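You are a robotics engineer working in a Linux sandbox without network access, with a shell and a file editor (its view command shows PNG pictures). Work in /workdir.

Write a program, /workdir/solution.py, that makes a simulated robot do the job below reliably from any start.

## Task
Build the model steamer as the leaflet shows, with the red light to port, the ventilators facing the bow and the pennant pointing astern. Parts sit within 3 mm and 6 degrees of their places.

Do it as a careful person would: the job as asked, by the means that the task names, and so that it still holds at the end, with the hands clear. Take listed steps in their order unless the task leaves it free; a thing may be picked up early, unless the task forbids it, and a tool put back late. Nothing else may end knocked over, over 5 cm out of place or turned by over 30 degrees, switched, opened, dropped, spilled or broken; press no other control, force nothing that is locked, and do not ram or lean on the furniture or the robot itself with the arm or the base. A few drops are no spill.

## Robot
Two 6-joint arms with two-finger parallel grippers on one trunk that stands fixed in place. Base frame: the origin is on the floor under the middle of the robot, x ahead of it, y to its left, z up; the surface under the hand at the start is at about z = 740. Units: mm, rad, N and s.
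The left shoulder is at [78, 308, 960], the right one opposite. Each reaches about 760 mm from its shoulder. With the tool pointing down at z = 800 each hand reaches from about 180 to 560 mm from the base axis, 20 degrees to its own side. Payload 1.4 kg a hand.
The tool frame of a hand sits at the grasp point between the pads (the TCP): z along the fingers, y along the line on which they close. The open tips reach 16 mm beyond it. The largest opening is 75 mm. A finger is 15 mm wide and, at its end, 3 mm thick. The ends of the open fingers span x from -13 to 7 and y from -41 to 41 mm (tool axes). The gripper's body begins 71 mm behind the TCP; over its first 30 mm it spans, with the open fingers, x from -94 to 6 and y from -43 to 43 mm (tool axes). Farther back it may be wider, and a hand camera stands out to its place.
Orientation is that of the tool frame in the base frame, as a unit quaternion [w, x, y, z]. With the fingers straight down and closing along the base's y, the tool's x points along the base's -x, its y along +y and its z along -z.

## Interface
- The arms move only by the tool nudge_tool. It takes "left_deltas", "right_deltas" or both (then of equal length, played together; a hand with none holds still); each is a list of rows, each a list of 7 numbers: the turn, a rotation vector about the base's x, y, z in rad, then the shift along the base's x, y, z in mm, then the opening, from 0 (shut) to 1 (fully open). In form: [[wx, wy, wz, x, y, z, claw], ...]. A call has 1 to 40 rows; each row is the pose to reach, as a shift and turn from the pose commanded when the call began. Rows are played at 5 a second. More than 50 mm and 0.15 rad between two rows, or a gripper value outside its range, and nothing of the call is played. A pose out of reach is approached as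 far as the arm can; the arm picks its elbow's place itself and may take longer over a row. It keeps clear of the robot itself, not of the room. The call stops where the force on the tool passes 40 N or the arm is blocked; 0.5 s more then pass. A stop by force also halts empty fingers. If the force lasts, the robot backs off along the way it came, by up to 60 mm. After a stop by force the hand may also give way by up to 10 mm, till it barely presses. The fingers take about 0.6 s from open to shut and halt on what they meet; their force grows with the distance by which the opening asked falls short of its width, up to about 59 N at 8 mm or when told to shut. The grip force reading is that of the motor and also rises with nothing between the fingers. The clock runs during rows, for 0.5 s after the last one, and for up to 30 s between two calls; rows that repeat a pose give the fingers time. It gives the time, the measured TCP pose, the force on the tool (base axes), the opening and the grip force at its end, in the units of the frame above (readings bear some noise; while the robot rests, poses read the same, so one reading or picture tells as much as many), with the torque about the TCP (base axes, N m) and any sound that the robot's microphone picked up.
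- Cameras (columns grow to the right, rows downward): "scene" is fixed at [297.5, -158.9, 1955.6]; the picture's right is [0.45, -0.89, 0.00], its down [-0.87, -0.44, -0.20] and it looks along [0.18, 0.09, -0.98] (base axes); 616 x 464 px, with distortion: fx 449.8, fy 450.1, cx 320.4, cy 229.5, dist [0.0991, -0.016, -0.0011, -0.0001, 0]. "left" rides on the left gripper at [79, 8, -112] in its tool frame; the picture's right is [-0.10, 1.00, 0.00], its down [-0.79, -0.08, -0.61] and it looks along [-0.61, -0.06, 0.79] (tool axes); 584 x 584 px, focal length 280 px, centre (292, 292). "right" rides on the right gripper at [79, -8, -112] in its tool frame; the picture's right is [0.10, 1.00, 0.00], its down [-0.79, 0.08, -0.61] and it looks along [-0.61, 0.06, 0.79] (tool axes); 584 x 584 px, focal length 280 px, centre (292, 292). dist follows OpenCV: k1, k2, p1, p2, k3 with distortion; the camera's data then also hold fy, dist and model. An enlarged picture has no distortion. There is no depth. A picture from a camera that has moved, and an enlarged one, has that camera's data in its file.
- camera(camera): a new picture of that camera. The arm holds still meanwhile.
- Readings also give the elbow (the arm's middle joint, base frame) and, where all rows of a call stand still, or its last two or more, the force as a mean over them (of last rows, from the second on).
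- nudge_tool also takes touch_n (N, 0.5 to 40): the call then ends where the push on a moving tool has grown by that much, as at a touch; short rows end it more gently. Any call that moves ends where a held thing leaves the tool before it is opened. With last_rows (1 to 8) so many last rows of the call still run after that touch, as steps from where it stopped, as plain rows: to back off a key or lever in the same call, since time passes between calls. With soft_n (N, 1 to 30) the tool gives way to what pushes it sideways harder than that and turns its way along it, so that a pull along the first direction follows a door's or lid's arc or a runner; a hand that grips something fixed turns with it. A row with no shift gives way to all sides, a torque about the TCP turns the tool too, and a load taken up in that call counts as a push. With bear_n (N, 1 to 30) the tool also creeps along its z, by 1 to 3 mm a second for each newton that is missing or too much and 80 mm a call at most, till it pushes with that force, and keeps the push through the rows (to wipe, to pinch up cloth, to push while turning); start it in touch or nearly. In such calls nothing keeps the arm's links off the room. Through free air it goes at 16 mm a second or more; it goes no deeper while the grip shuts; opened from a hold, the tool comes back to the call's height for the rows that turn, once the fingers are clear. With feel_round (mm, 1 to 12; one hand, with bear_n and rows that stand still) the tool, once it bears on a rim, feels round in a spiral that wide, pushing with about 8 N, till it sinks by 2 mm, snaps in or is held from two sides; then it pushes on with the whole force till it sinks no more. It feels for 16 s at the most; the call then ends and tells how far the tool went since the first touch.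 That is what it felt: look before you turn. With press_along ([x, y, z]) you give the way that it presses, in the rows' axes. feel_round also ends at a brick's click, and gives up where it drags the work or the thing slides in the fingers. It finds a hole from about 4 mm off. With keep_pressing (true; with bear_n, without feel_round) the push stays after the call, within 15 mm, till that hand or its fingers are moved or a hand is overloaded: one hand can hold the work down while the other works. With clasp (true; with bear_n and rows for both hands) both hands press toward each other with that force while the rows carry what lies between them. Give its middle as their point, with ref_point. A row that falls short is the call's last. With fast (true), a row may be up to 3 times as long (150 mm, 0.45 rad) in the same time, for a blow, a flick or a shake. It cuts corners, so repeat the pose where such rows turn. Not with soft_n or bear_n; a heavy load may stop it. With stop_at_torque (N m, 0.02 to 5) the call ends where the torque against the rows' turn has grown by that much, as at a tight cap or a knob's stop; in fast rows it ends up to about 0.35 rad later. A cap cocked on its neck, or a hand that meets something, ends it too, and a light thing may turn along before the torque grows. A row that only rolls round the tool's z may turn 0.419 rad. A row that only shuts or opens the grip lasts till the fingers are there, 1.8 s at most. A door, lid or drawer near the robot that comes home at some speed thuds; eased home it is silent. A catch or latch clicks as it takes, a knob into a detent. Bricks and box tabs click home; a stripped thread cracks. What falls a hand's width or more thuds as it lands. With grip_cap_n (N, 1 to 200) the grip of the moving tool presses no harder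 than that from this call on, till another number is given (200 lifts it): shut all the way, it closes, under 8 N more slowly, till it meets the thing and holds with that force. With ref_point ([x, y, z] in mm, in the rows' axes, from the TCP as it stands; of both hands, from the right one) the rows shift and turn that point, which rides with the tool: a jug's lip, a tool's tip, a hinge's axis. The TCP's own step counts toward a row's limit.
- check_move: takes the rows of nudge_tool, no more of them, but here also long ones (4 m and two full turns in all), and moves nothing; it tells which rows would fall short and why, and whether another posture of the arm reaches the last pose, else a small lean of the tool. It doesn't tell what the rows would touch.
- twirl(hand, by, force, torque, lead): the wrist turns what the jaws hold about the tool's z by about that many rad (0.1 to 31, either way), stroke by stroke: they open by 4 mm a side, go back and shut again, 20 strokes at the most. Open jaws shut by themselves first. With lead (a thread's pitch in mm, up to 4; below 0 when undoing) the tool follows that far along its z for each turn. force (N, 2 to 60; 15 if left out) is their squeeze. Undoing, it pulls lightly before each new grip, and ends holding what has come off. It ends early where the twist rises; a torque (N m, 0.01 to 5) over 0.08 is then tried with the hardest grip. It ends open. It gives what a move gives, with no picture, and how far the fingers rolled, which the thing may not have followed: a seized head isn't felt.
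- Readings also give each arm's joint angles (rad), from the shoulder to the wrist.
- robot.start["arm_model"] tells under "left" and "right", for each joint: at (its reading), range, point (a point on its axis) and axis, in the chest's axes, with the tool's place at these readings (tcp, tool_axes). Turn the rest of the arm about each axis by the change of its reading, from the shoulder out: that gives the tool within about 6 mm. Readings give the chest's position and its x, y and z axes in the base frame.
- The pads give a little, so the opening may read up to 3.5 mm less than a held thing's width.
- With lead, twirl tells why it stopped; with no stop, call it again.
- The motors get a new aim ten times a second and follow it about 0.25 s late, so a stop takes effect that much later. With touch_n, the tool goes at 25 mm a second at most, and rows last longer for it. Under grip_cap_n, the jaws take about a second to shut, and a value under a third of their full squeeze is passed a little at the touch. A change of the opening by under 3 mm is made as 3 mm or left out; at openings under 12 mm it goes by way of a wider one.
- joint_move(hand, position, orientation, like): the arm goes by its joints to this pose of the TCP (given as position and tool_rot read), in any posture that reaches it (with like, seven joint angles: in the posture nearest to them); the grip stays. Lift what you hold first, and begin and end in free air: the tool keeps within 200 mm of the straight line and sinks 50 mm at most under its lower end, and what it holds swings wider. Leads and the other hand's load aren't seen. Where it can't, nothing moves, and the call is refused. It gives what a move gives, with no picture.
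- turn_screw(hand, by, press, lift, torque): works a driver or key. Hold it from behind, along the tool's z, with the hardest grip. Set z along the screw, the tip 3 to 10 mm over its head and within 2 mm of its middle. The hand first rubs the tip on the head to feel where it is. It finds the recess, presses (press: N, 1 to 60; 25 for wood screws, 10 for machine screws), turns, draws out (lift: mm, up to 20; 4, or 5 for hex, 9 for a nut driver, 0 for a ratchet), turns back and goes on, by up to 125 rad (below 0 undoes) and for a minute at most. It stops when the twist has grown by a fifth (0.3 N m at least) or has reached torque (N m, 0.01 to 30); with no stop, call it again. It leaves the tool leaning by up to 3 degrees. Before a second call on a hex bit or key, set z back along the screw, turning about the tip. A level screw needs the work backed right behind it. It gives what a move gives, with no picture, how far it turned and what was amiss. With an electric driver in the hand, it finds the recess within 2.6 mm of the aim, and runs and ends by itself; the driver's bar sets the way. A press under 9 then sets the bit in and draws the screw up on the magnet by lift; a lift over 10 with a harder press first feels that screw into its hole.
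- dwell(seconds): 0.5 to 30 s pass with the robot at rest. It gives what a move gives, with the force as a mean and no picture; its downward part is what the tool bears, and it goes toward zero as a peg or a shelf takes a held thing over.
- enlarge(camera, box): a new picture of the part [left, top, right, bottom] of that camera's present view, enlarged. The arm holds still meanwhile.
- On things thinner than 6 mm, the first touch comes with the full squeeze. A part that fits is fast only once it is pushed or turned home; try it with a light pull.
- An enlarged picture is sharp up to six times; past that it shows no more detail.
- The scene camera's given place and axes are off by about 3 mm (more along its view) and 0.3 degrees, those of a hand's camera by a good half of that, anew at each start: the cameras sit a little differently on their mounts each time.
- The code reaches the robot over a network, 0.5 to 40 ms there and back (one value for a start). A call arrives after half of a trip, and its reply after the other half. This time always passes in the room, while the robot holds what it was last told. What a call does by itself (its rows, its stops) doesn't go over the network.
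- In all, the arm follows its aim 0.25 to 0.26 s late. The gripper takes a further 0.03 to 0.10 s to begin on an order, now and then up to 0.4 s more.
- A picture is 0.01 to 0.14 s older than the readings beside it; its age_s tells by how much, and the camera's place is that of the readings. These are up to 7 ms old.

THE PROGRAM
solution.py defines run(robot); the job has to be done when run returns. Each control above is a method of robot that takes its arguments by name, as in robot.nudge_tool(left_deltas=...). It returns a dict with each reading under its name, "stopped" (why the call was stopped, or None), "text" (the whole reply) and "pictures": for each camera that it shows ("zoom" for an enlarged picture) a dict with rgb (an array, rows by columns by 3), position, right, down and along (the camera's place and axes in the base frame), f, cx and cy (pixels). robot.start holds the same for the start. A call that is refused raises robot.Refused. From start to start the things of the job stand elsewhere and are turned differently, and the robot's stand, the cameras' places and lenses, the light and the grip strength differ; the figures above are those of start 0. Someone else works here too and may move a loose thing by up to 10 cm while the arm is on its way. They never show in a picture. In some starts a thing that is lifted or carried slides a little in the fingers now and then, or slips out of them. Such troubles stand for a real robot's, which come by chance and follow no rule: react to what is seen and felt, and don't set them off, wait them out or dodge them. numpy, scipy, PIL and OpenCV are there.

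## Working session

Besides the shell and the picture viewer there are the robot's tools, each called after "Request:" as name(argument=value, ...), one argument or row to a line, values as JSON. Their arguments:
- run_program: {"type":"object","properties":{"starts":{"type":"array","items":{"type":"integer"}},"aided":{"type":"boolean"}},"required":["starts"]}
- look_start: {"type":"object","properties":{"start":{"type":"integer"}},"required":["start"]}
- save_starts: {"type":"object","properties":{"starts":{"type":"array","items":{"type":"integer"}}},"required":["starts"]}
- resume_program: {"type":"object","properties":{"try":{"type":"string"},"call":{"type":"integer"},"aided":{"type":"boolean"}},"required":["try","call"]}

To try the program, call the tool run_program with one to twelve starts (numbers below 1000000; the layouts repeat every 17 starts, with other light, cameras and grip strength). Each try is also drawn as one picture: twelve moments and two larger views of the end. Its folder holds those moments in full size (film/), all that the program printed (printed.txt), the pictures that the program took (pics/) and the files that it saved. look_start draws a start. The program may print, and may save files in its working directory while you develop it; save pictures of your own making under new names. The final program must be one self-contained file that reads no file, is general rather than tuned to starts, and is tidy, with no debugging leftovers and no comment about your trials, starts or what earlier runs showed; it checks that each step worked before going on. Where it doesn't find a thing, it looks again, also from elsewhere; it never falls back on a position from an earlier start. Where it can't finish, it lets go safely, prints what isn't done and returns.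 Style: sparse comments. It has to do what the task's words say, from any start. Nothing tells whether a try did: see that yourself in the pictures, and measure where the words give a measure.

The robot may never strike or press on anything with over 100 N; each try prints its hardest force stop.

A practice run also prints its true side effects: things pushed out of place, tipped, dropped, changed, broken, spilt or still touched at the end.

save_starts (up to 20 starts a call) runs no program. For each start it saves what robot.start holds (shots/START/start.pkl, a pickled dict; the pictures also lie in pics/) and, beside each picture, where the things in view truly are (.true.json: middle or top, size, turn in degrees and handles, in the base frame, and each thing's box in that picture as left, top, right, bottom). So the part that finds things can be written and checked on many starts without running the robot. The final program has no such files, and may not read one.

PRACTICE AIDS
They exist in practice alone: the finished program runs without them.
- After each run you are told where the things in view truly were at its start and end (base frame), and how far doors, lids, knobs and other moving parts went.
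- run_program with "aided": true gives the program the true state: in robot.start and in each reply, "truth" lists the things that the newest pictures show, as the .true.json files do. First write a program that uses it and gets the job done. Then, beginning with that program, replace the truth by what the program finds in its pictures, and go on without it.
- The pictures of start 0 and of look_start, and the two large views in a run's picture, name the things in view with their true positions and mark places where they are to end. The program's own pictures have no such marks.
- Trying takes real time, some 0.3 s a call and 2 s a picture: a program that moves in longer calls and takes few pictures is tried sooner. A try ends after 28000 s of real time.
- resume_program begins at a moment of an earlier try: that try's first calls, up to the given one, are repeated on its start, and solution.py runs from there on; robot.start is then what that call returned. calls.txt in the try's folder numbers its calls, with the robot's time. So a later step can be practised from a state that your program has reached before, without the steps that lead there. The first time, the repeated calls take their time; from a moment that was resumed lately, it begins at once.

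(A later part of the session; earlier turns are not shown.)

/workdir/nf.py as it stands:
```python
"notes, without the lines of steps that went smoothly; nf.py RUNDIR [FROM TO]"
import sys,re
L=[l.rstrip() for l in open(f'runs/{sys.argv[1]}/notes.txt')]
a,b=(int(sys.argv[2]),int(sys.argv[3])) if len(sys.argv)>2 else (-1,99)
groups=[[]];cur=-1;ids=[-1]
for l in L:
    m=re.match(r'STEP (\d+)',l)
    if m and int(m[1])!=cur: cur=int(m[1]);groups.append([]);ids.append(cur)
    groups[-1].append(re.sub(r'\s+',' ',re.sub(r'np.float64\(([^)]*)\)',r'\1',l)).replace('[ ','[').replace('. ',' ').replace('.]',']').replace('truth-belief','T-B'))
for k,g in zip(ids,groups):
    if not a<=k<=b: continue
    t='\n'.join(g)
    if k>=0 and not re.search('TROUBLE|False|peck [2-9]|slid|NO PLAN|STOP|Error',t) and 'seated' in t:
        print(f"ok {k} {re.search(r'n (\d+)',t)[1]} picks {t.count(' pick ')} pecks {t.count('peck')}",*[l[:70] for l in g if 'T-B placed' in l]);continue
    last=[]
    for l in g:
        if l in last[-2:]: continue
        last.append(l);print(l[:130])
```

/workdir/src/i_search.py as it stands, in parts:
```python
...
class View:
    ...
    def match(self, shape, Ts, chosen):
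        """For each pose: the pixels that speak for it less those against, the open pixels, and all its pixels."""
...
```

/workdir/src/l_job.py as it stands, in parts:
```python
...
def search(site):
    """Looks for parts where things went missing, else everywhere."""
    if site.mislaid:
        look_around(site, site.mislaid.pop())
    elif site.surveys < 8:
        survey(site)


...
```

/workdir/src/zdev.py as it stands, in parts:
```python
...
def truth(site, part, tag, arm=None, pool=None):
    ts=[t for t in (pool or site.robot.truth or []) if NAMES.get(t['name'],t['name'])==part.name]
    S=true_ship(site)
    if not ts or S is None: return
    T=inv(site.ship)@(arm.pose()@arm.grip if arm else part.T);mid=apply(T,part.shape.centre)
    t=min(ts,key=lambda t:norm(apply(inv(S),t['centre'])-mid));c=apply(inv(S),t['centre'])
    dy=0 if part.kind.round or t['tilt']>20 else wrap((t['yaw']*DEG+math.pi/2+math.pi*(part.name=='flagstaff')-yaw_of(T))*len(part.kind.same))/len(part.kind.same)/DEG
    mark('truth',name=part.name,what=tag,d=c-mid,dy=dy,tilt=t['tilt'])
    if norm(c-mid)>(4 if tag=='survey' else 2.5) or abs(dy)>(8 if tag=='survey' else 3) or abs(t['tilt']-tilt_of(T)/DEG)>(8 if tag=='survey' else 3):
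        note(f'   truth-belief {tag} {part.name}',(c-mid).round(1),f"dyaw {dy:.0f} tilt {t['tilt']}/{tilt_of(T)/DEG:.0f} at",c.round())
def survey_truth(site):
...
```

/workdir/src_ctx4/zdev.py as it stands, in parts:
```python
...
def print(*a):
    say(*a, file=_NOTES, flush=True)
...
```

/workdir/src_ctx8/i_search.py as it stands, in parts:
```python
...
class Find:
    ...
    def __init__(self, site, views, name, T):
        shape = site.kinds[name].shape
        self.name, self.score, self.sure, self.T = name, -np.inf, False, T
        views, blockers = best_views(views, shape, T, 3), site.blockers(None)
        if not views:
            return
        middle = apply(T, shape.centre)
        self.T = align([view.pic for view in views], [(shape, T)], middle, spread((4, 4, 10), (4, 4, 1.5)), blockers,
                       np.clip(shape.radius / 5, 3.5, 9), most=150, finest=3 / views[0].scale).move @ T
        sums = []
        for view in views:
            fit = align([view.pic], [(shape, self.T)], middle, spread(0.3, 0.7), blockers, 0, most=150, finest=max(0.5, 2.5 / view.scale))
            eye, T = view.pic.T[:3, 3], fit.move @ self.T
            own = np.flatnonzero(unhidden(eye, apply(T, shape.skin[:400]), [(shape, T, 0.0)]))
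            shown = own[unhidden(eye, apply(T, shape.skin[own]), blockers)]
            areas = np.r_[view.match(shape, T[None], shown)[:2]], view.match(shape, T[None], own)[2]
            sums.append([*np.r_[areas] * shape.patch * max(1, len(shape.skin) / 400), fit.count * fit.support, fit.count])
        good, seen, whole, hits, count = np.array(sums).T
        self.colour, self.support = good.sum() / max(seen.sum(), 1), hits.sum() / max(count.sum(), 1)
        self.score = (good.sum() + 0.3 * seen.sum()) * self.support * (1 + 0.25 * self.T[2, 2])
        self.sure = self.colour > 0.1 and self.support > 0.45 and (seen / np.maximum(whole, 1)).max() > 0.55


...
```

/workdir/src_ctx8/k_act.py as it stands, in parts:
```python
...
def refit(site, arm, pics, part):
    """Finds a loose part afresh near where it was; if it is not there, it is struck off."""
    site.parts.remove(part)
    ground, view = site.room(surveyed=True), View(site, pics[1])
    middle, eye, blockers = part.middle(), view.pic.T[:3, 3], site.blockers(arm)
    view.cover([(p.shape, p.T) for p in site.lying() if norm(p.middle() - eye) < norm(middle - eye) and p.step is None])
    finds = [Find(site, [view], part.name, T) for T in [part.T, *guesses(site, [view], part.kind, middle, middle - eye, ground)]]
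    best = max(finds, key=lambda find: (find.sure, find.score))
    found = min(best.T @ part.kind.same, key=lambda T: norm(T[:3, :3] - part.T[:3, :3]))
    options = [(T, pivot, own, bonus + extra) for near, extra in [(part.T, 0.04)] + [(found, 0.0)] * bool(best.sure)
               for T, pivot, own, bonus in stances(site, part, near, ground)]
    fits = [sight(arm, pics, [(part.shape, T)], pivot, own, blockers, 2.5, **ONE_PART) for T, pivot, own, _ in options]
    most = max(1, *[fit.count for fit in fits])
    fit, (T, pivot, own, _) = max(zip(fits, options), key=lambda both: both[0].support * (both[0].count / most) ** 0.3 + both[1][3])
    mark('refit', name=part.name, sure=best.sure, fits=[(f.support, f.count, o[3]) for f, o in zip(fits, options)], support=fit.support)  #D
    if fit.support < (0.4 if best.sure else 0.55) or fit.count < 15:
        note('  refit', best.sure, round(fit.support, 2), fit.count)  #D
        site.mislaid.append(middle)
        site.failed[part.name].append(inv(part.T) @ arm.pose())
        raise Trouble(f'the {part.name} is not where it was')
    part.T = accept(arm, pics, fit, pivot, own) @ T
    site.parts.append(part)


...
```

```bash
cd /workdir; for s in 17 21; do echo == $s; python3 nf.py 018_start$s | cut -c1-150 | head -90; done
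```

```text
== 17
ship [578.75 -80.62 750 ] -90.2 0.72
fingers left 0.83 [0.64 -2.36 -1.55]
fingers right 0.76 [-0.8 -2.55 -1.03]
survey: missing []
STEP 0 n 45 pick saloon r w59 t55>55 ln-12 e66/61 fr17/20 c10
STEP 0 n 54 hold saloon r w58 t54>54 ln-10 e56/56 fr20/20 c8
 STOP 55 nudge_tool stopped in row 6 (right hand): the held thing left the tool; the commanded pose is now the measured one
TROUBLE 55 the arm stopped short: stopped in row 6 (right hand): the held thing left the tool; the commanded pose is now the measu
look_around: missing []
STEP 0 n 63 pick saloon r w62 t49>45 ln-18 e59/70 fr20/15 c10
 changed [1.78 5.61 -0.57 2.69 -2.1 -12.82]
STEP 0 n 66 pick saloon r w59 t49>49 ln-12 e71/59 fr14/20 c10
STEP 0 n 77 hold saloon r w59 t50>50 ln-14 e64/64 fr17/17 c4
 peck 0 n1 lead 39.5 land [-0 0] rot [0.5 -0.3 0 ] h 44 -> [-0.8 -1 35.6]
 in drop 0.0 h 35.4 seen [0.5 -5.4 -0.1 0.6 -0.4 33.1]
 seated saloon sup 0.60 n 398 v2 [0.1 0.2 0.1 -0.1 -0.2 0 ]
ok 1 99 picks 1 pecks 1
ok 2 128 picks 2 pecks 1
ok 3 174 picks 1 pecks 1
ok 4 205 picks 1 pecks 1
ok 5 236 picks 1 pecks 1
ok 6 265 picks 1 pecks 1
ok 7 293 picks 1 pecks 1
ok 8 320 picks 1 pecks 1
STEP 9 n 355 pick green light r w13 t37>36 ln0 e89/82 fr12/8 c3
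 lost? 0.65 48 0.65
 T-B lying green light [0.4 6 -0.4] dyaw 0 tilt 0/0 at [404 -35 -1]
STEP 9 n 365 hold green light r w12 t36>36 ln0 e81/81 fr8/8 c3
 lost? 0.47 45 0.49
 orient 0.47 2046 45 False
 lost? 0.45 51 0.48
 orient 0.45 1885 51 False
 T-B hover green light [5.5 0.2 2.9] dyaw 0 tilt 2/1 at [72 -40 144]
 peck 0 n2 lead 8 land [-0.3 0.2] rot [0.5 0.6 -1.3] h 14 -> [1 0.2 6 ]
 T-B hover green light [4.5 1.2 2.9] dyaw 0 tilt 2/1 at [71 -38 143]
 peck 1 n0 lead 8 land [0.9 0.2] rot [0.4 0.4 -1.4] h 13 -> [3.6 0.5 6.1]
 T-B hover green light [4.4 0.2 3.1] dyaw 0 tilt 2/1 at [72 -41 146]
 peck 2 n1 lead 8 land [-1.5 -1 ] rot [0.6 0.3 -2 ] h 16 -> [1.9 -0.4 5.4]
 lost? 0.47 32 0.49
 orient 0.47 1785 32 False
 in drop 3 h 5.4 seen [0.1 3.4 -2.5 -0.9 -0.5 5.4]
 lost? 0.5 48 0.53
 orient 0.5 2040 48 False
 seated green light sup 0.29 n 115 v1 [0.2 -0.8 -1.4 -1.2 -0.4 0.9]
 NOT home
 T-B placed green light [54 -55 -120.8] dyaw 0 tilt 90/0 at [121 -96 6]
STEP 9 n 388 pick green light r w13 t36>36 ln0 e81/81 fr8/8 c5
 lost? 0.47 47 0.51
 orient 0.47 1998 47 False
 refit False 0.18 252
TROUBLE 391 the green light is not where it was
 lost? 0.51 45 0.52
 orient 0.51 3591 45 False
look_around: missing []
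STEP 9 n 397 pick green light r w19 t12>4 ln1 e84/86 fr8/9 c27 ->[-68 -231 6]t90
 lost? 0.22 6 0.52
 orient 0.22 631 6 False
 T-B lying green light [1.8 3.5 -0.5] dyaw 0 tilt 90/90 at [121 -96 6]
 changed [0.46 1.43 0.37 -1.45 -6.93 -0.23]
STEP 9 n 400 pick green light r w19 t0>0 ln-0 e82/88 fr11/11 c25 ->[-68 -231 6]t90
 lost? 0.18 13 0.57
STEP 9 n 409 hold green light r w19 t1>1 ln-0 e91/91 fr14/14 c0 ->[-68 -231 6]t90
STEP 9 n 417 pick green light l w13 t12>78 ln1 e94/83 fr8/12 c13
STEP 9 n 427 hold green light l w12 t78>78 ln1 e83/83 fr12/12 c6
 peck 0 n1 lead 8 land [0.3 -0 ] rot [-0.3 0.2 -0.4] h 15 -> [0 0.6 -0.2]
 in drop 0.0 h -0.2 seen [0.6 1.2 0.3 -0.3 -0.3 0.3]
 seated green light sup 0.78 n 345 v2 [0.4 -0 -2.1 -0.3 -0.3 0.2]
ok 10 445 picks 2 pecks 1
ok 11 495 picks 2 pecks 1
ok 12 544 picks 1 pecks 1
ok 13 573 picks 1 pecks 1
ok 14 601 picks 1 pecks 1
STEP 15 n 635 pick foremast r w7 t36>36 ln0 e125/71 fr12/20 c2
STEP 15 n 645 hold foremast r w6 t42>42 ln0 e77/77 fr20/20 c1
 slid [-0.38 -7.94 0.1 -13.88 0.81 11.7 ]
STEP 15 n 648 hold foremast r w6 t34>34 ln-0 e66/66 fr20/20 c1
 slid [0.22 3.02 0.27 5.22 -0.13 -4.05]
STEP 15 n 651 hold foremast r w6 t37>37 ln-0 e73/73 fr20/20 c1
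 peck 0 n1 lead 20 land [-0.4 -0.4] rot [-0.5 -0.1 0.6] h 26 -> [-0.6 -0.6 9.5]
 in drop 0.0 h 1.4 seen [0.4 -0.4 0.5 0.5 -0.1 1.6]
 seated foremast sup 0.40 n 342 v2 [0.2 0.2 0.1 -0.4 0.3 -0.2]
ok 16 670 picks 1 pecks 1
STEP 17 n 699 pick flagstaff r w6 t1>0 ln0 e122/129 fr20/18 c14 ->[230 -240 0]t0
STEP 17 n 708 hold flagstaff r w6 t1>1 ln0 e130/130 fr17/17 c0 ->[230 -240 0]t0
 held? 0.25 267
TROUBLE 711 the flagstaff cannot be made out in the fingers
STEP 17 n 713 hold flagstaff r w6 t1>1 ln0 e130/130 fr17/17 c0 ->[230 -240 0]t0
 held? 0.3 284
TROUBLE 716 the flagstaff cannot be made out in the fingers
STEP 17 n 718 hold flagstaff r w6 t1>1 ln0 e126/121 fr0/17 c0 ->[330 -240 0]t0
== 21
ship [575.02 21.46 750 ] -90.4 0.48
fingers left 0.86 [1.28 -1.09 -0.64]
fingers right 0.79 [-1.74 0.41 0.74]
survey: missing ['funnel', 'binnacle']
ok 0 45 picks 1 pecks 1
ok 1 81 picks 2 pecks 1
ok 2 127 picks 1 pecks 1
```

```bash
cd /workdir && cat > nf.py <<'E'
"notes, without the lines of steps that went smoothly; nf.py RUNDIR [FROM TO]"
import sys,re
L=[l.rstrip() for l in open(f'runs/{sys.argv[1]}/notes.txt')]
a,b=(int(sys.argv[2]),int(sys.argv[3])) if len(sys.argv)>2 else (-1,99)
groups=[[]];cur=-1;ids=[-1]
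for l in L:
    m=re.match(r'STEP (\d+)',l)
    if m and int(m[1])!=cur: cur=int(m[1]);groups.append([]);ids.append(cur)
    groups[-1].append(re.sub(r'\s+',' ',re.sub(r'np.float64\(([^)]*)\)',r'\1',l)).replace('[ ','[').replace('. ',' ').replace('.]',']').replace('truth-belief','T-B'))
ok=[]
for k,g in zip(ids,groups):
    if not a<=k<=b: continue
    t='\n'.join(g)
    if k>=0 and not re.search('TROUBLE|False|NOT|peck [2-9]|NO PLAN|STOP|Error|INSPECT|missing',t) and 'seated' in t and t.count('slid')<2:
        ok.append(f"{k}:{t.count(' pick ')}/{t.count('peck')}"+' '.join(l[:70] for l in g if 'T-B placed' in l));continue
    if ok: print('ok',*ok);ok=[]
    last=[]
    for l in g:
        if l in last[-3:]: continue
        last.append(l);print(l[:125].replace('nudge_tool stopped in ','').replace('the commanded pose is now',''))
if ok: print('ok',*ok)
E
tail -n 12 runs/018_start17/notes.txt | cut -c1-150; echo == 21; python3 nf.py 018_start21 2 3 | tail -n 30;  echo == 25; python3 nf.py 018_start25 | head -100
```

```text
look_around: missing []
NO PLAN flagstaff
look_around: missing []
NO PLAN flagstaff
look_around: missing []
NO PLAN flagstaff
look_around: missing []
NO PLAN flagstaff
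look_around: missing []
NO PLAN flagstaff
look_around: missing []
NO PLAN flagstaff
== 21
STEP 2 n 127 pick wheelhouse l w30 t54>54 ln0 e122/63 fr20/20 c5
STEP 2 n 138 hold wheelhouse l w30 t54>54 ln-0 e64/64 fr20/20 c3
 peck 0 n2 lead 10 land [0.1 0 ] rot [-0.2 -0.3 -0.1] h 17 -> [-0.5 0.7 1.2]
 in drop 5 h 1.2 seen [0.8 0.9 0.4 -0.3 0.2 0.8]
 seated wheelhouse sup 0.76 n 370 v2 [-0.1 -0.1 0.1 -0 -0 0.2]
survey: missing ['funnel', 'binnacle']
survey: missing ['funnel']
survey: missing ['funnel', 'binnacle', 'foremast', 'mainmast']
survey: missing ['funnel', 'binnacle', 'stern cabin']
 lost? 0.39 15 0.39
survey: missing ['funnel', 'binnacle']
survey: missing ['funnel']
== 25
ship [639.49 28.91 750 ] -89.9 0.7
fingers left 0.83 [0.93 -0.38 -0.37]
fingers right 0.82 [1.39 -0.53 -1.78]
survey: missing []
ok 0:2/1 1:1/1 2:2/1 3:1/1
STEP 4 n 197 pick lifeboat l w20 t56>55 ln32 e83/53 fr12/6 c26
 STOP 203 row 1 (left hand): the held thing left the tool;  the measured one
TROUBLE 203 the arm stopped short: stopped in row 1 (left hand): the held thing left the tool;  the 
STEP 4 n 203 pick lifeboat l w20 t36>36 ln-32 e80/47 fr10/4 c28
 changed [29.92 71.11 0.98 32.19 -14.57 -7.46]
STEP 4 n 207 pick lifeboat l w20 t46>47 ln32 e87/49 fr19/4 c28
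 STOP 215 row 4 (left hand): the held thing left the tool;  the measured one
TROUBLE 215 the arm stopped short: stopped in row 4 (left hand): the held thing left the tool;  the 
STEP 4 n 218 pick lifeboat r w24 t24>24 ln-0 e86/62 fr12/12 c31 ->[-115 -231 6]t77
STEP 4 n 231 hold lifeboat r w22 t24>19 ln-15 e85/91 fr0/18 c6 ->[349 -135 10]t77
STEP 4 n 238 pick lifeboat r w65 t0>77 ln-10 e83/49 fr14/0 c30
STEP 4 n 248 hold lifeboat r w64 t79>79 ln-14 e48/48 fr2/2 c20
 peck 0 n1 lead 7 land [-0 0.4] rot [-0 -0.5 -0.1] h 16 -> [0.4 -0.1 1.5]
 lost? 0.52 2 0.57
 in drop 2 h 1.5 seen [-0.5 0.1 -1.4 0.4 0.2 1.3]
 seated lifeboat sup 0.81 n 140 v2 [0.1 -0.3 -0.1 0 0 0.2]
look_around: missing []
ok 5:2/1
STEP 6 n 304 pick ventilator r w18 t48>48 ln0 e83/71 fr20/12 c24 ->[17 -38 117]t0
STEP 6 n 313 hold ventilator r w18 t48>48 ln1 e71/71 fr12/12 c1 ->[17 -38 117]t0
 peck 0 n1 lead 10 land [-0.2 -0.3] rot [0 0.1 -0.6] h 15 -> [-0.7 -0.4 0.4]
 in drop 0.0 h 0.4 seen [-0.4 1 -0.6 -0.3 -0.4 0.2]
STEP 6 n 328 pick ventilator r w19 t72>72 ln0 e93/62 fr12/4 c15
STEP 6 n 338 hold ventilator r w18 t72>72 ln4 e58/58 fr7/7 c9
 peck 0 n0 lead 10 land [-0.5 -0.2] rot [-0.5 0.2 -0.2] h 18 -> [-0.6 -0 1 ]
 in drop 0.0 h 1.0 seen [-21.5 -22.9 5.7 14.9 -10.6 3.3]
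 T-B hover ventilator [-4 -4.6 3.4] dyaw 0 tilt 24/9 at [9 33 162]
 peck 1 n8 lead 10 land [-0.7 1 ] rot [-10.8 -4.5 -1.1] h 19 -> [-1.7 1 -2 ]
 in drop 0.0 h -2.0 seen [-14.1 -0.6 0.4 -3.3 -2.3 -2.2]
 T-B hover ventilator [-5.9 -2.4 3.9] dyaw 0 tilt 29/11 at [7 39 164]
 peck 2 n8 lead 10 land [0.3 0.4] rot [-11.7 1.8 -1.9] h 21 -> [-1.4 -0.3 -2 ]
 in drop 0.0 h -2.0 seen [-12.1 3.5 -2.1 -0.3 0.1 -2.4]
 seated ventilator sup 0.19 n 148 v2 [0.4 -0.5 -5.9 0.1 -0.2 0.7]
 NOT home
 T-B placed ventilator [0.4 -15 -14.3] dyaw 0 tilt 86/0 at [18 23 125]
STEP 6 n 382 pick ventilator r w19 t72>72 ln0 e62/62 fr4/4 c20
 refit False 0.07 51
TROUBLE 385 the ventilator is not where it was
STEP 6 n 385 pick ventilator r w18 t24>24 ln0 e55/82 fr12/20 c32 ->[270 -120 0]t0
STEP 6 n 394 hold ventilator r w18 t24>24 ln-0 e81/81 fr20/20 c0 ->[270 -120 0]t0
STEP 6 n 401 pick ventilator r w19 t66>66 ln0 e118/52 fr4/4 c24
STEP 6 n 410 hold ventilator r w18 t69>69 ln4 e52/52 fr8/8 c11
 peck 0 n1 lead 10 land [0.2 -0.1] rot [-0.2 0.1 0.4] h 17 -> [-0.3 -0.1 0.8]
 in drop 0.0 h 0.8 seen [-0.2 1.2 0 0 0.3 0.6]
 seated ventilator sup 0.82 n 218 v2 [-0.1 -0.3 2.4 0.2 0.1 0.2]
look_around: missing ['ventilator']
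survey: missing ['ventilator', 'lamp']
survey: missing ['ventilator']
survey: missing ['ventilator', 'binnacle']
 seated lifeboat sup 0.76 n 256 v2 [0.1 0.2 0.1 -0.1 0.4 0.3]
 seated lifeboat sup 0.69 n 472 v2 [0.1 0.1 -0.1 -0.1 0.2 0.2]
 seated funnel sup 0.78 n 455 v2 [0.2 -0.8 0.8 -0.1 -0.1 0.2]
 seated ventilator sup 0.75 n 277 v2 [0.1 -0.1 2 0.2 0.1 0 ]
```

```bash
cd /workdir && for s in 18 27 33; do echo == $s; python3 nf.py 018_start$s -1 16 | head -70; done
```

```text
== 18
ship [579.28 -35.66 750 ] -90.0 0.71
fingers left 0.81 [-1.18 1.32 0.29]
fingers right 0.76 [-2.91 1.75 3.36]
survey: missing []
 T-B survey hatch cover [-0.1 0.2 0.2] dyaw -0 tilt 0/179 at [52 -112 8]
ok 0:1/1 1:1/1 2:2/1 3:1/1 4:1/1 5:1/1 6:2/1 7:1/1 8:1/1 9:1/1 10:1/1 11:1/1 12:1/2 13:4/1 14:1/1 15:1/1 16:1/1
== 27
ship [583.45 17.62 750 ] -90.0 0.53
fingers left 0.87 [-0.42 -0.3 2.18]
fingers right 0.7 [2.41 -0.93 -0.98]
survey: missing []
ok 0:1/1 1:1/1 2:1/1 3:1/1 4:1/1 5:1/1 6:1/2 7:1/1 8:1/1
STEP 9 n 316 pick green light r w13 t35>36 ln0 e67/68 fr13/8 c3
STEP 9 n 326 hold green light r w13 t41>41 ln0 e77/77 fr8/8 c5
 lost? 0.49 22 0.54
 T-B hover green light [-1 3.1 -0.9] dyaw 0 tilt 4/4 at [65 -38 143]
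 peck 0 n2 lead 8 land [-0.2 -0.5] rot [0.3 -1.1 -0.5] h 17 -> [0.3 -0.7 8.9]
 T-B hover green light [-1.2 3 -1.3] dyaw 0 tilt 4/4 at [64 -37 140]
 peck 1 n1 lead 8 land [1.1 0.5] rot [0.3 -1.1 -0.3] h 15 -> [1.7 0.8 9.7]
 T-B hover green light [-0.4 3.2 -0.8] dyaw 0 tilt 4/4 at [65 -39 142]
 peck 2 n1 lead 8 land [-1.4 0.1] rot [0.6 -0.9 -0.3] h 16 -> [-1.2 0.1 9.9]
 T-B hover green light [-0.3 2.8 -1 ] dyaw 0 tilt 3/3 at [66 -37 142]
 peck 3 n1 lead 8 land [0.1 -0.6] rot [0.1 0.5 -1.1] h 16 -> [1.9 0 9.5]
 T-B hover green light [-0.9 2.8 -1.8] dyaw 0 tilt 3/2 at [64 -37 140]
 peck 4 n3 lead 8 land [0.2 0.8] rot [-0.2 0.7 0.3] h 15 -> [2.1 1.9 9.2]
 T-B hover green light [-0.8 2.6 -1 ] dyaw 0 tilt 3/3 at [66 -36 141]
 peck 5 n7 lead 8 land [1.5 -1 ] rot [0.3 0.1 -2 ] h 15 -> [2.6 -0.9 9.8]
 peck 6 n3 lead 8 land [-1.3 -1 ] rot [-0.1 0.1 -1 ] h 15 -> [-2.4 -1.7 1.5]
 lost? 0.49 6 0.5
 in drop 3 h 1.5 seen [-0.6 1.5 -0.5 -1.9 -0.8 0.8]
 lost? 0.51 5 0.52
 seated green light sup 0.63 n 332 v2 [0.1 -0.3 -0.9 -0.2 -0.7 0.3]
ok 10:1/1 11:1/1 12:1/1
STEP 13 n 468 pick hatch cover r w46 t54>54 ln-6 e116/55 fr12/18 c9
 lost? 0.44 7 0.57
 refit False 0.15 513
TROUBLE 471 the hatch cover is not where it was
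 lost? 0.63 60 0.64
look_around: missing []
STEP 13 n 477 pick hatch cover r w34 t35>36 ln0 e109/67 fr16/2 c10
STEP 13 n 487 hold hatch cover r w34 t36>36 ln3 e70/70 fr4/4 c7
 peck 0 n2 lead 6.6 land [0.4 0.1] rot [-0.6 -0.1 0.4] h 13 -> [-0.4 -0.5 0.6]
 in drop 0.0 h 0.6 seen [-1.2 0.7 0.5 -0.3 -0.1 1 ]
 seated hatch cover sup 0.74 n 338 v2 [-0.1 0.4 0.1 -0.2 -0.5 0.1]
ok 14:1/1
STEP 15 n 538 pick foremast r w7 t42>42 ln0 e118/73 fr20/20 c2
STEP 15 n 549 hold foremast r w7 t42>42 ln0 e73/73 fr20/20 c1
 peck 0 n1 lead 20 land [0.5 0.1] rot [0.5 -0.1 -0.9] h 29 -> [2.5 1 19.7]
 peck 1 n2 lead 20 land [-0.2 0.4] rot [0.2 -0 0.2] h 27 -> [-1.1 0.2 9.5]
 in drop 0.0 h -1.1 seen [0.5 -4 -0.3 8.3 0.6 -1 ]
 T-B hover foremast [0.4 -2.6 1.1] dyaw 0 tilt 1/3 at [145 -6 172]
 peck 2 n8 lead 20 land [-1.4 -0.1] rot [0.5 -3 -0.9] h 30 -> [4 3.2 19.8]
 peck 3 n3 lead 20 land [0.9 -0 ] rot [-0.6 1.5 -0.2] h 29 -> [-0 -0.6 7.5]
 in drop 0.0 h -2.0 seen [0.5 -4 0.1 9 0.7 -1.8]
 T-B hover foremast [-0.2 -3.1 0.6] dyaw 0 tilt 1/3 at [146 -5 169]
 peck 4 n5 lead 20 land [0.3 -1.5] rot [0.5 -2.8 -0.5] h 27 -> [5.8 1.1 19.8]
 T-B hover foremast [0.4 -2.8 -0.4] dyaw 0 tilt 2/3 at [145 -4 167]
 peck 5 n6 lead 20 land [1.2 1.1] rot [1.2 -2.9 -1.2] h 26 -> [7.9 2.9 20.2]
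 peck 6 n8 lead 20 land [-2.1 -0.9] rot [-0.1 2.1 -2 ] h 30 -> [0.5 -0.2 9 ]
 in drop 0.0 h -2.1 seen [0.3 1 0.1 -0.9 0.2 -2 ]
 seated foremast sup 0.54 n 352 v2 [-0.4 -0 -0 -0.1 -1 -0.3]
ok 16:1/2
== 33
ship [528.79 -130.34 750 ] -90.1 0.65
fingers left 0.83 [-0.06 -1.45 -0.74]
fingers right 0.82 [0.64 0.2 -1.26]
survey: missing []
ok 0:1/1 1:1/1 2:2/1 3:2/1 4:1/2 5:1/1
STEP 6 n 254 pick ventilator r w15 t12>12 ln0 e79/120 fr12/20 c10 ->[180 -150 0]t0
STEP 6 n 263 hold ventilator r w15 t12>12 ln-0 e121/121 fr20/20 c0 ->[180 -150 0]t0
STEP 6 n 270 pick ventilator r w18 t36>36 ln0 e97/66 fr20/8 c5
TROUBLE 288 the fingers did not get round the ventilator
STEP 6 n 288 pick ventilator r w18 t36>36 ln0 e97/66 fr20/8 c8
TROUBLE 305 the fingers did not get round the ventilator
STEP 6 n 305 pick ventilator r w19 t48>48 ln0 e104/79 fr20/3 c11
STEP 6 n 315 hold ventilator r w18 t48>48 ln3 e75/75 fr4/4 c8
 peck 0 n1 lead 10 land [0 -0] rot [-0.1 -0.1 -0.7] h 18 -> [-1.4 -0.8 0.8]
 in drop 5 h 0.8 seen [0.1 0.7 -1.8 0 -0.3 0.7]
 seated ventilator sup 0.80 n 333 v2 [0.4 0.2 -1.7 0.1 -0.4 0.2]
ok 7:1/1 8:1/2 9:1/1 10:2/1 11:1/1 12:1/1 13:1/1
STEP 14 n 549 pick stern cabin l w28 t30>30 ln0 e110/66 fr20/20 c1
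 refit False 0.02 426
TROUBLE 552 the stern cabin is not where it was
look_around: missing []
STEP 14 n 558 pick stern cabin r w28 t48>48 ln0 e67/71 fr20/20 c4
STEP 14 n 571 hold stern cabin r w28 t48>48 ln0 e71/71 fr20/20 c1
 peck 0 n3 lead 8.3 land [0.7 0.5] rot [-0.3 -0.5 0.5] h 18 -> [3.4 2.2 9.5]
 peck 1 n2 lead 8.3 land [0 0.2] rot [0.2 -0.1 -0.8] h 19 -> [2.1 1.4 11.9]
 peck 2 n2 lead 8.3 land [-0.4 -0.7] rot [-0.9 0.6 -0.3] h 15 -> [-0.2 -0.2 2.4]
 in drop 0.0 h 2.4 seen [-1.5 1.3 -0.5 0 -0.1 1.8]
 seated stern cabin sup 0.72 n 525 v2 [-0.1 0.2 -0.3 0.3 -0.2 -0.2]
STEP 15 n 598 pick foremast r w10 t24>24 ln0 e105/73 fr12/20 c0
STEP 15 n 607 hold foremast r w10 t24>24 ln0 e73/73 fr12/12 c0
 peck 0 n5 lead 20 land [-0.1 -0.3] rot [-0.1 1 -4.1] h 28 -> [0.2 0.2 8.4]
 in drop 0.0 h -1.9 seen [-0.1 -0.2 0.4 -0.3 0.5 -2 ]
 seated foremast sup 0.39 n 261 v2 [-0.3 0 1.4 -0.6 -0.2 0.1]
 NOT home
STEP 15 n 629 pick foremast r w10 t24>24 ln0 e73/73 fr12/20 c0
 seated foremast sup 0.48 n 257 v2 [-0.2 -0 -1.3 -0.2 -0.2 -1.1]
ok 16:1/1
```

```bash
cd /workdir && for s in 17 18 27 33; do echo == $s; python3 nf.py 018_start$s 17 17 | grep -v "seated [a-eg-z]\|seated funnel" | head -32; done
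```

```text
== 17
STEP 17 n 699 pick flagstaff r w6 t1>0 ln0 e122/129 fr20/18 c14 ->[230 -240 0]t0
STEP 17 n 708 hold flagstaff r w6 t1>1 ln0 e130/130 fr17/17 c0 ->[230 -240 0]t0
 held? 0.25 267
TROUBLE 711 the flagstaff cannot be made out in the fingers
STEP 17 n 713 hold flagstaff r w6 t1>1 ln0 e130/130 fr17/17 c0 ->[230 -240 0]t0
 held? 0.3 284
TROUBLE 716 the flagstaff cannot be made out in the fingers
STEP 17 n 718 hold flagstaff r w6 t1>1 ln0 e126/121 fr0/17 c0 ->[330 -240 0]t0
 held? 0.31 233
TROUBLE 721 the flagstaff cannot be made out in the fingers
STEP 17 n 723 hold flagstaff r w6 t1>0 ln0 e118/97 fr0/20 c25 ->[123 -163 2]t1
 held? 0.28 223
STEP 17 n 732 pick flagstaff l w6 t49>48 ln0 e72/65 fr20/20 c5
 refit False 0.06 347
TROUBLE 735 the flagstaff is not where it was
look_around: missing []
STEP 17 n 741 pick flagstaff l w6 t36>62 ln2 e66/67 fr14/12 c23 ->[-208 0 69]t0
 changed [-47.74 -137.33 -92.94 24.01 5.15 -23.91]
STEP 17 n 745 pick flagstaff r w6 t0>0 ln-0 e104/62 fr12/12 c33 ->[-34 -213 3]t90
 changed [63.09 164.23 37.93 2.74 6.02 -32.24]
NO PLAN flagstaff
look_around: missing []
STEP 17 n 754 pick flagstaff r w6 t21>72 ln0 e87/76 fr20/12 c5
 changed [-68.88 -128.45 78.65 -1.3 -6.59 -34.41]
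NO PLAN flagstaff
look_around: missing []
STEP 17 n 763 pick flagstaff r w6 t0>22 ln-3 e104/93 fr4/12 c17 ->[359 -201 2]t68
STEP 17 n 773 hold flagstaff r w5 t23>23 ln-3 e92/92 fr12/12 c0 ->[359 -201 2]t68
NO PLAN flagstaff
look_around: missing []
 lost? 0.51 2 0.51
look_around: missing []
== 18
STEP 17 n 616 pick flagstaff r w6 t5>6 ln0 e130/138 fr20/20 c11 ->[230 -240 0]t0
STEP 17 n 625 hold flagstaff r w6 t6>6 ln-0 e138/138 fr19/19 c0 ->[230 -240 0]t0
 peck 0 n2 lead 20 land [0.1 0.1] rot [-0.3 -1.1 -0.3] h 27 -> [-3 -1 10.4]
 in drop 0.0 h 0.0 seen [-0 0.1 -0.1 -2.5 -1.2 -0.2]
STEP 17 n 642 pick flagstaff l w6 t48>48 ln0 e66/59 fr20/20 c6
 changed [9.69 3.23 5.11 2.43 -11.74 -0.62]
STEP 17 n 646 pick flagstaff r w6 t10>0 ln0 e126/131 fr13/18 c14 ->[230 -240 0]t0
 changed [-11.1 -16.97 -3.74 2.69 20.25 -0.35]
STEP 17 n 650 pick flagstaff l w6 t55>48 ln0 e85/59 fr20/20 c7
 changed [-0.51 17.2 18.11 8.64 -17.99 21.93]
STEP 17 n 653 pick flagstaff l w6 t47>48 ln0 e61/59 fr20/20 c6
 refit False 0.11 344
TROUBLE 656 the flagstaff is not where it was
look_around: missing []
STEP 17 n 662 pick flagstaff l w6 t60>48 ln0 e91/58 fr20/20 c10
 changed [13.42 16.11 19.29 40.53 -78.64 -23.88]
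STEP 17 n 666 pick flagstaff r w6 t60>60 ln0 e135/52 fr15/3 c16
 refit False 0.28 223
TROUBLE 669 the flagstaff is not where it was
look_around: missing []
STEP 17 n 675 pick flagstaff l w6 t56>48 ln0 e85/58 fr20/20 c10
 refit False 0.24 344
TROUBLE 678 the flagstaff is not where it was
look_around: missing []
STEP 17 n 684 pick flagstaff l w6 t59>48 ln0 e88/58 fr20/20 c13
 refit False 0.21 354
TROUBLE 687 the flagstaff is not where it was
look_around: missing []
STEP 17 n 693 pick flagstaff l w6 t49>42 ln0 e78/51 fr20/20 c16
 refit False 0.15 336
TROUBLE 696 the flagstaff is not where it was
look_around: missing []
== 27
STEP 17 n 662 pick flagstaff r w6 t1>0 ln0 e133/126 fr14/18 c13 ->[230 -240 0]t0
STEP 17 n 671 hold flagstaff r w6 t0>0 ln0 e126/126 fr17/17 c0 ->[230 -240 0]t0
 peck 0 n1 lead 20 land [-0 0.1] rot [0 -0.8 -0.5] h 27 -> [-2.9 -2.2 9.8]
 in drop 0.0 h -0.5 seen [0.3 -0.4 0.6 -2.2 -0.6 0.2]
STEP 17 n 688 pick flagstaff l w6 t48>48 ln0 e85/53 fr20/20 c8
 refit False 0.39 293
TROUBLE 691 the flagstaff is not where it was
look_around: missing []
STEP 17 n 697 pick flagstaff l w6 t57>48 ln0 e102/53 fr20/20 c12
 changed [3.24 81.19 -111.72 66.05 -109.36 -71.26]
STEP 17 n 701 pick flagstaff r w6 t34>90 ln0 e95/53 fr12/20 c11
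 refit False 0.05 308
TROUBLE 704 the flagstaff is not where it was
look_around: missing []
STEP 17 n 710 pick flagstaff l w6 t55>48 ln0 e98/53 fr20/20 c12
 refit False 0.16 351
TROUBLE 713 the flagstaff is not where it was
look_around: missing []
STEP 17 n 719 pick flagstaff l w6 t58>48 ln0 e103/53 fr20/20 c15
 refit False 0.19 350
TROUBLE 722 the flagstaff is not where it was
look_around: missing ['flagstaff']
survey: missing ['flagstaff']
 lost? 0.49 4 0.49
== 33
STEP 17 n 662 pick flagstaff r w6 t1>0 ln0 e132/138 fr20/18 c15 ->[230 -240 0]t0
STEP 17 n 671 hold flagstaff r w6 t1>1 ln-0 e138/138 fr14/14 c0 ->[230 -240 0]t0
 peck 0 n2 lead 20 land [0.3 -0.4] rot [-0.4 -1.1 0.4] h 26 -> [-1.7 -0.1 12 ]
 in drop 0.0 h -0.9 seen [0.5 0.4 -0.4 -2.6 0.9 -0.8]
STEP 17 n 688 pick flagstaff l w6 t66>66 ln0 e55/72 fr20/20 c10
 T-B lying flagstaff [-2.3 -1.2 -1.9] dyaw 7 tilt 3/2 at [211 -242 39]
STEP 17 n 699 hold flagstaff l w6 t63>64 ln0 e41/98 fr0/20 c14 ->[-208 -0 69]t0
 peck 0 n5 lead 16 land [-0.2 0.1] rot [-2.4 -1.5 -0.4] h 22 -> [-0.8 0.8 5.4]
 in drop 0.0 h -6.0 seen [0.1 0.2 -1 -0.1 1.6 -6.7]
STEP 17 n 719 pick flagstaff l w6 t36>36 ln0 e78/62 fr20/20 c3
 refit False 0.46 300
TROUBLE 722 the flagstaff is not where it was
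look_around: missing ['flagstaff']
survey: missing ['flagstaff', 'lamp']
survey: missing ['flagstaff']
```

```bash
cd /workdir && export OMP_NUM_THREADS=1; cat t56.py; python3 t56.py 018_start17 0.7 701z 707z 710z 734z
```

```text
"t56 RUN SCALE N...: belief drawn on the pictures of the looks that hold these calls (w: wide only, z: zoom only)"
from dev import *
d='runs/'+sys.argv[1];log=loadlog(d);site=Site(NS(start=start_of(int(d.split('start')[1])%17)));ims=[]
es=[e for e in log if e['call']!='mark']
for a in sys.argv[3:]:
    n=int(a.rstrip('wzp'));arm,pics=moment(site,log,n)
    bodies=[(site.slipway,site.ship)]+[(p.shape,arm.pose()@arm.grip if p is arm.held else p.T) for p in site.parts if p is not site.other(arm).held]
    for p in pics[:1] if 'w' in a else pics[-1:] if 'z' in a else pics:
        ims.append(draw(p,[] if 'p' in a else bodies,[(site.belly,site.ship,0)],label=a))
mont(ims,3 if len(ims)!=4 else 2,'v/m.png',float(sys.argv[2]))Traceback (most recent call last):
  File "/workdir/t56.py", line 7, in <module>
    bodies=[(site.slipway,site.ship)]+[(p.shape,arm.pose()@arm.grip if p is arm.held else p.T) for p in site.parts if p is not site.other(arm).held]
                                                                                                                               ^^^^^^^^^^
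AttributeError: 'Site' object has no attribute 'other'
```

View /workdir/v/m.png

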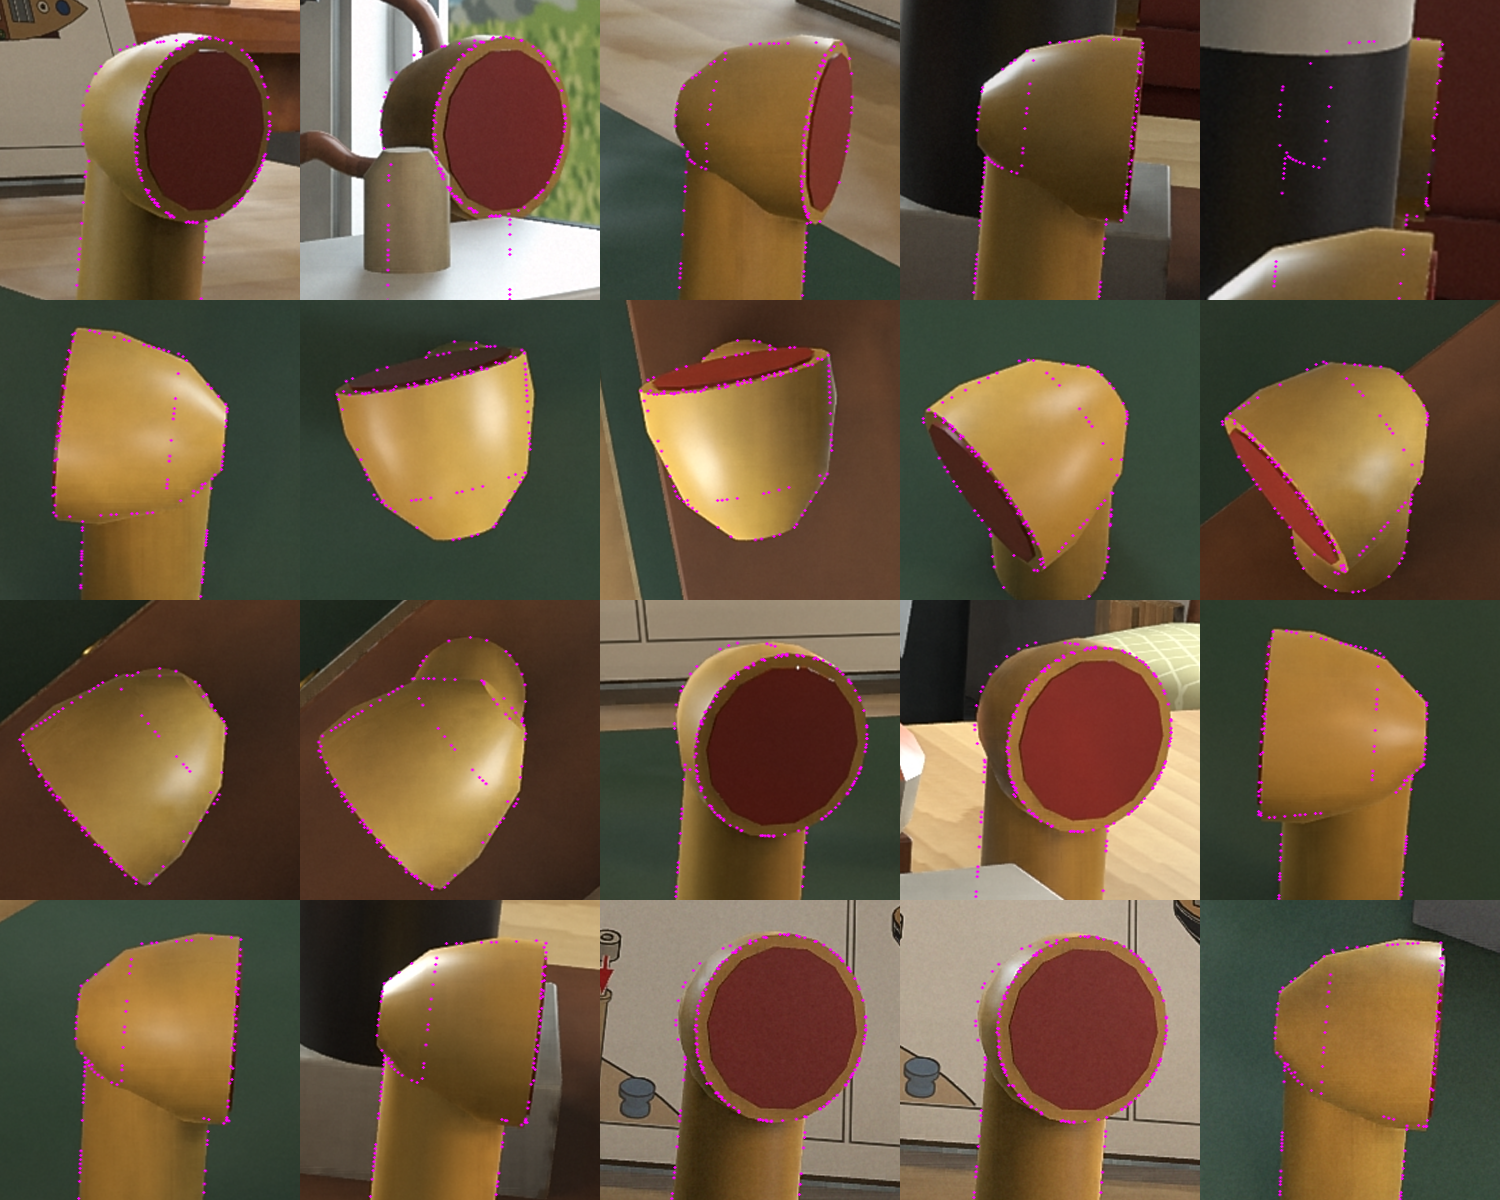

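```bash
cd /workdir && export OMP_NUM_THREADS=1; sed -i 's/site\.other(arm)/arm.mate/g; s/site\.blockers(None)/site.blockers()/g; s/site\.blockers(arm)/site.blockers()/g' t5*.py t6*.py t31.py mkbench.py; python3 t56.py 018_start17 0.75 701z 707z 710z 734z
```

```text
(no output)
```

View /workdir/v/m.png

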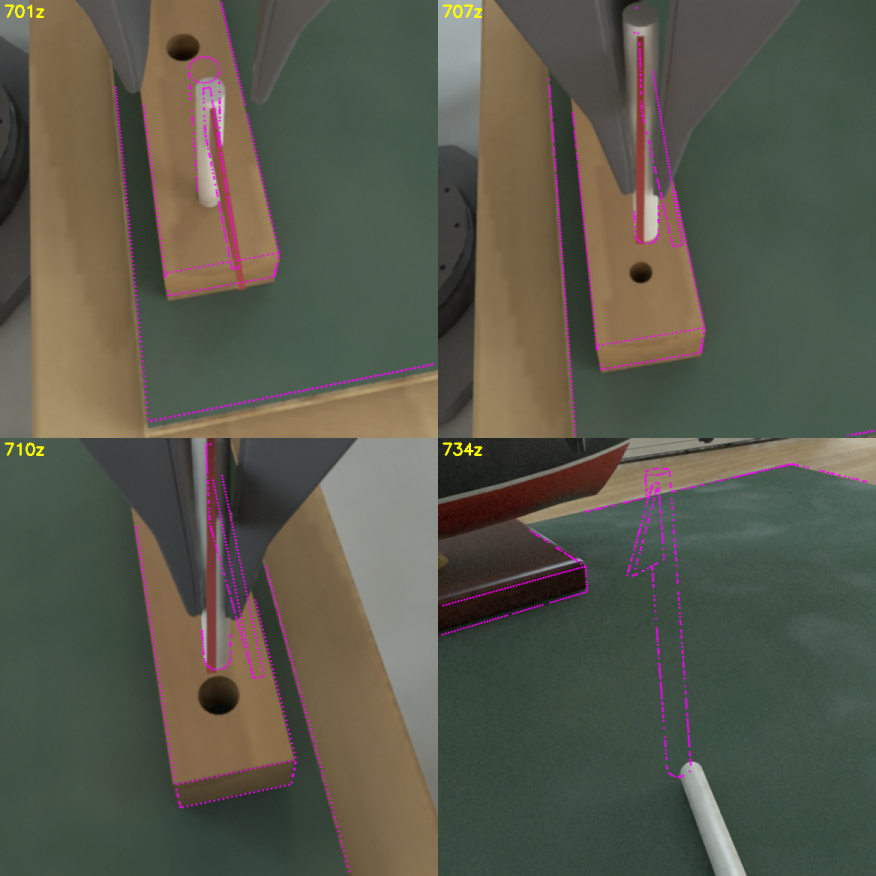

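```bash
cd /workdir && export OMP_NUM_THREADS=1; python3 t56.py 018_start18 0.6 645z 649z 655z; cp v/m.png v/a.png; python3 t56.py 018_start27 0.6 690z 700z 712z; cp v/m.png v/b.png; python3 t56.py 018_start33 0.6 690z 716z 721z; python3 -c "
import cv2,numpy as np
cv2.imwrite('v/m.png',np.vstack([cv2.imread(f'v/{k}.png') for k in 'abm']))"
```

```text
(no output)
```

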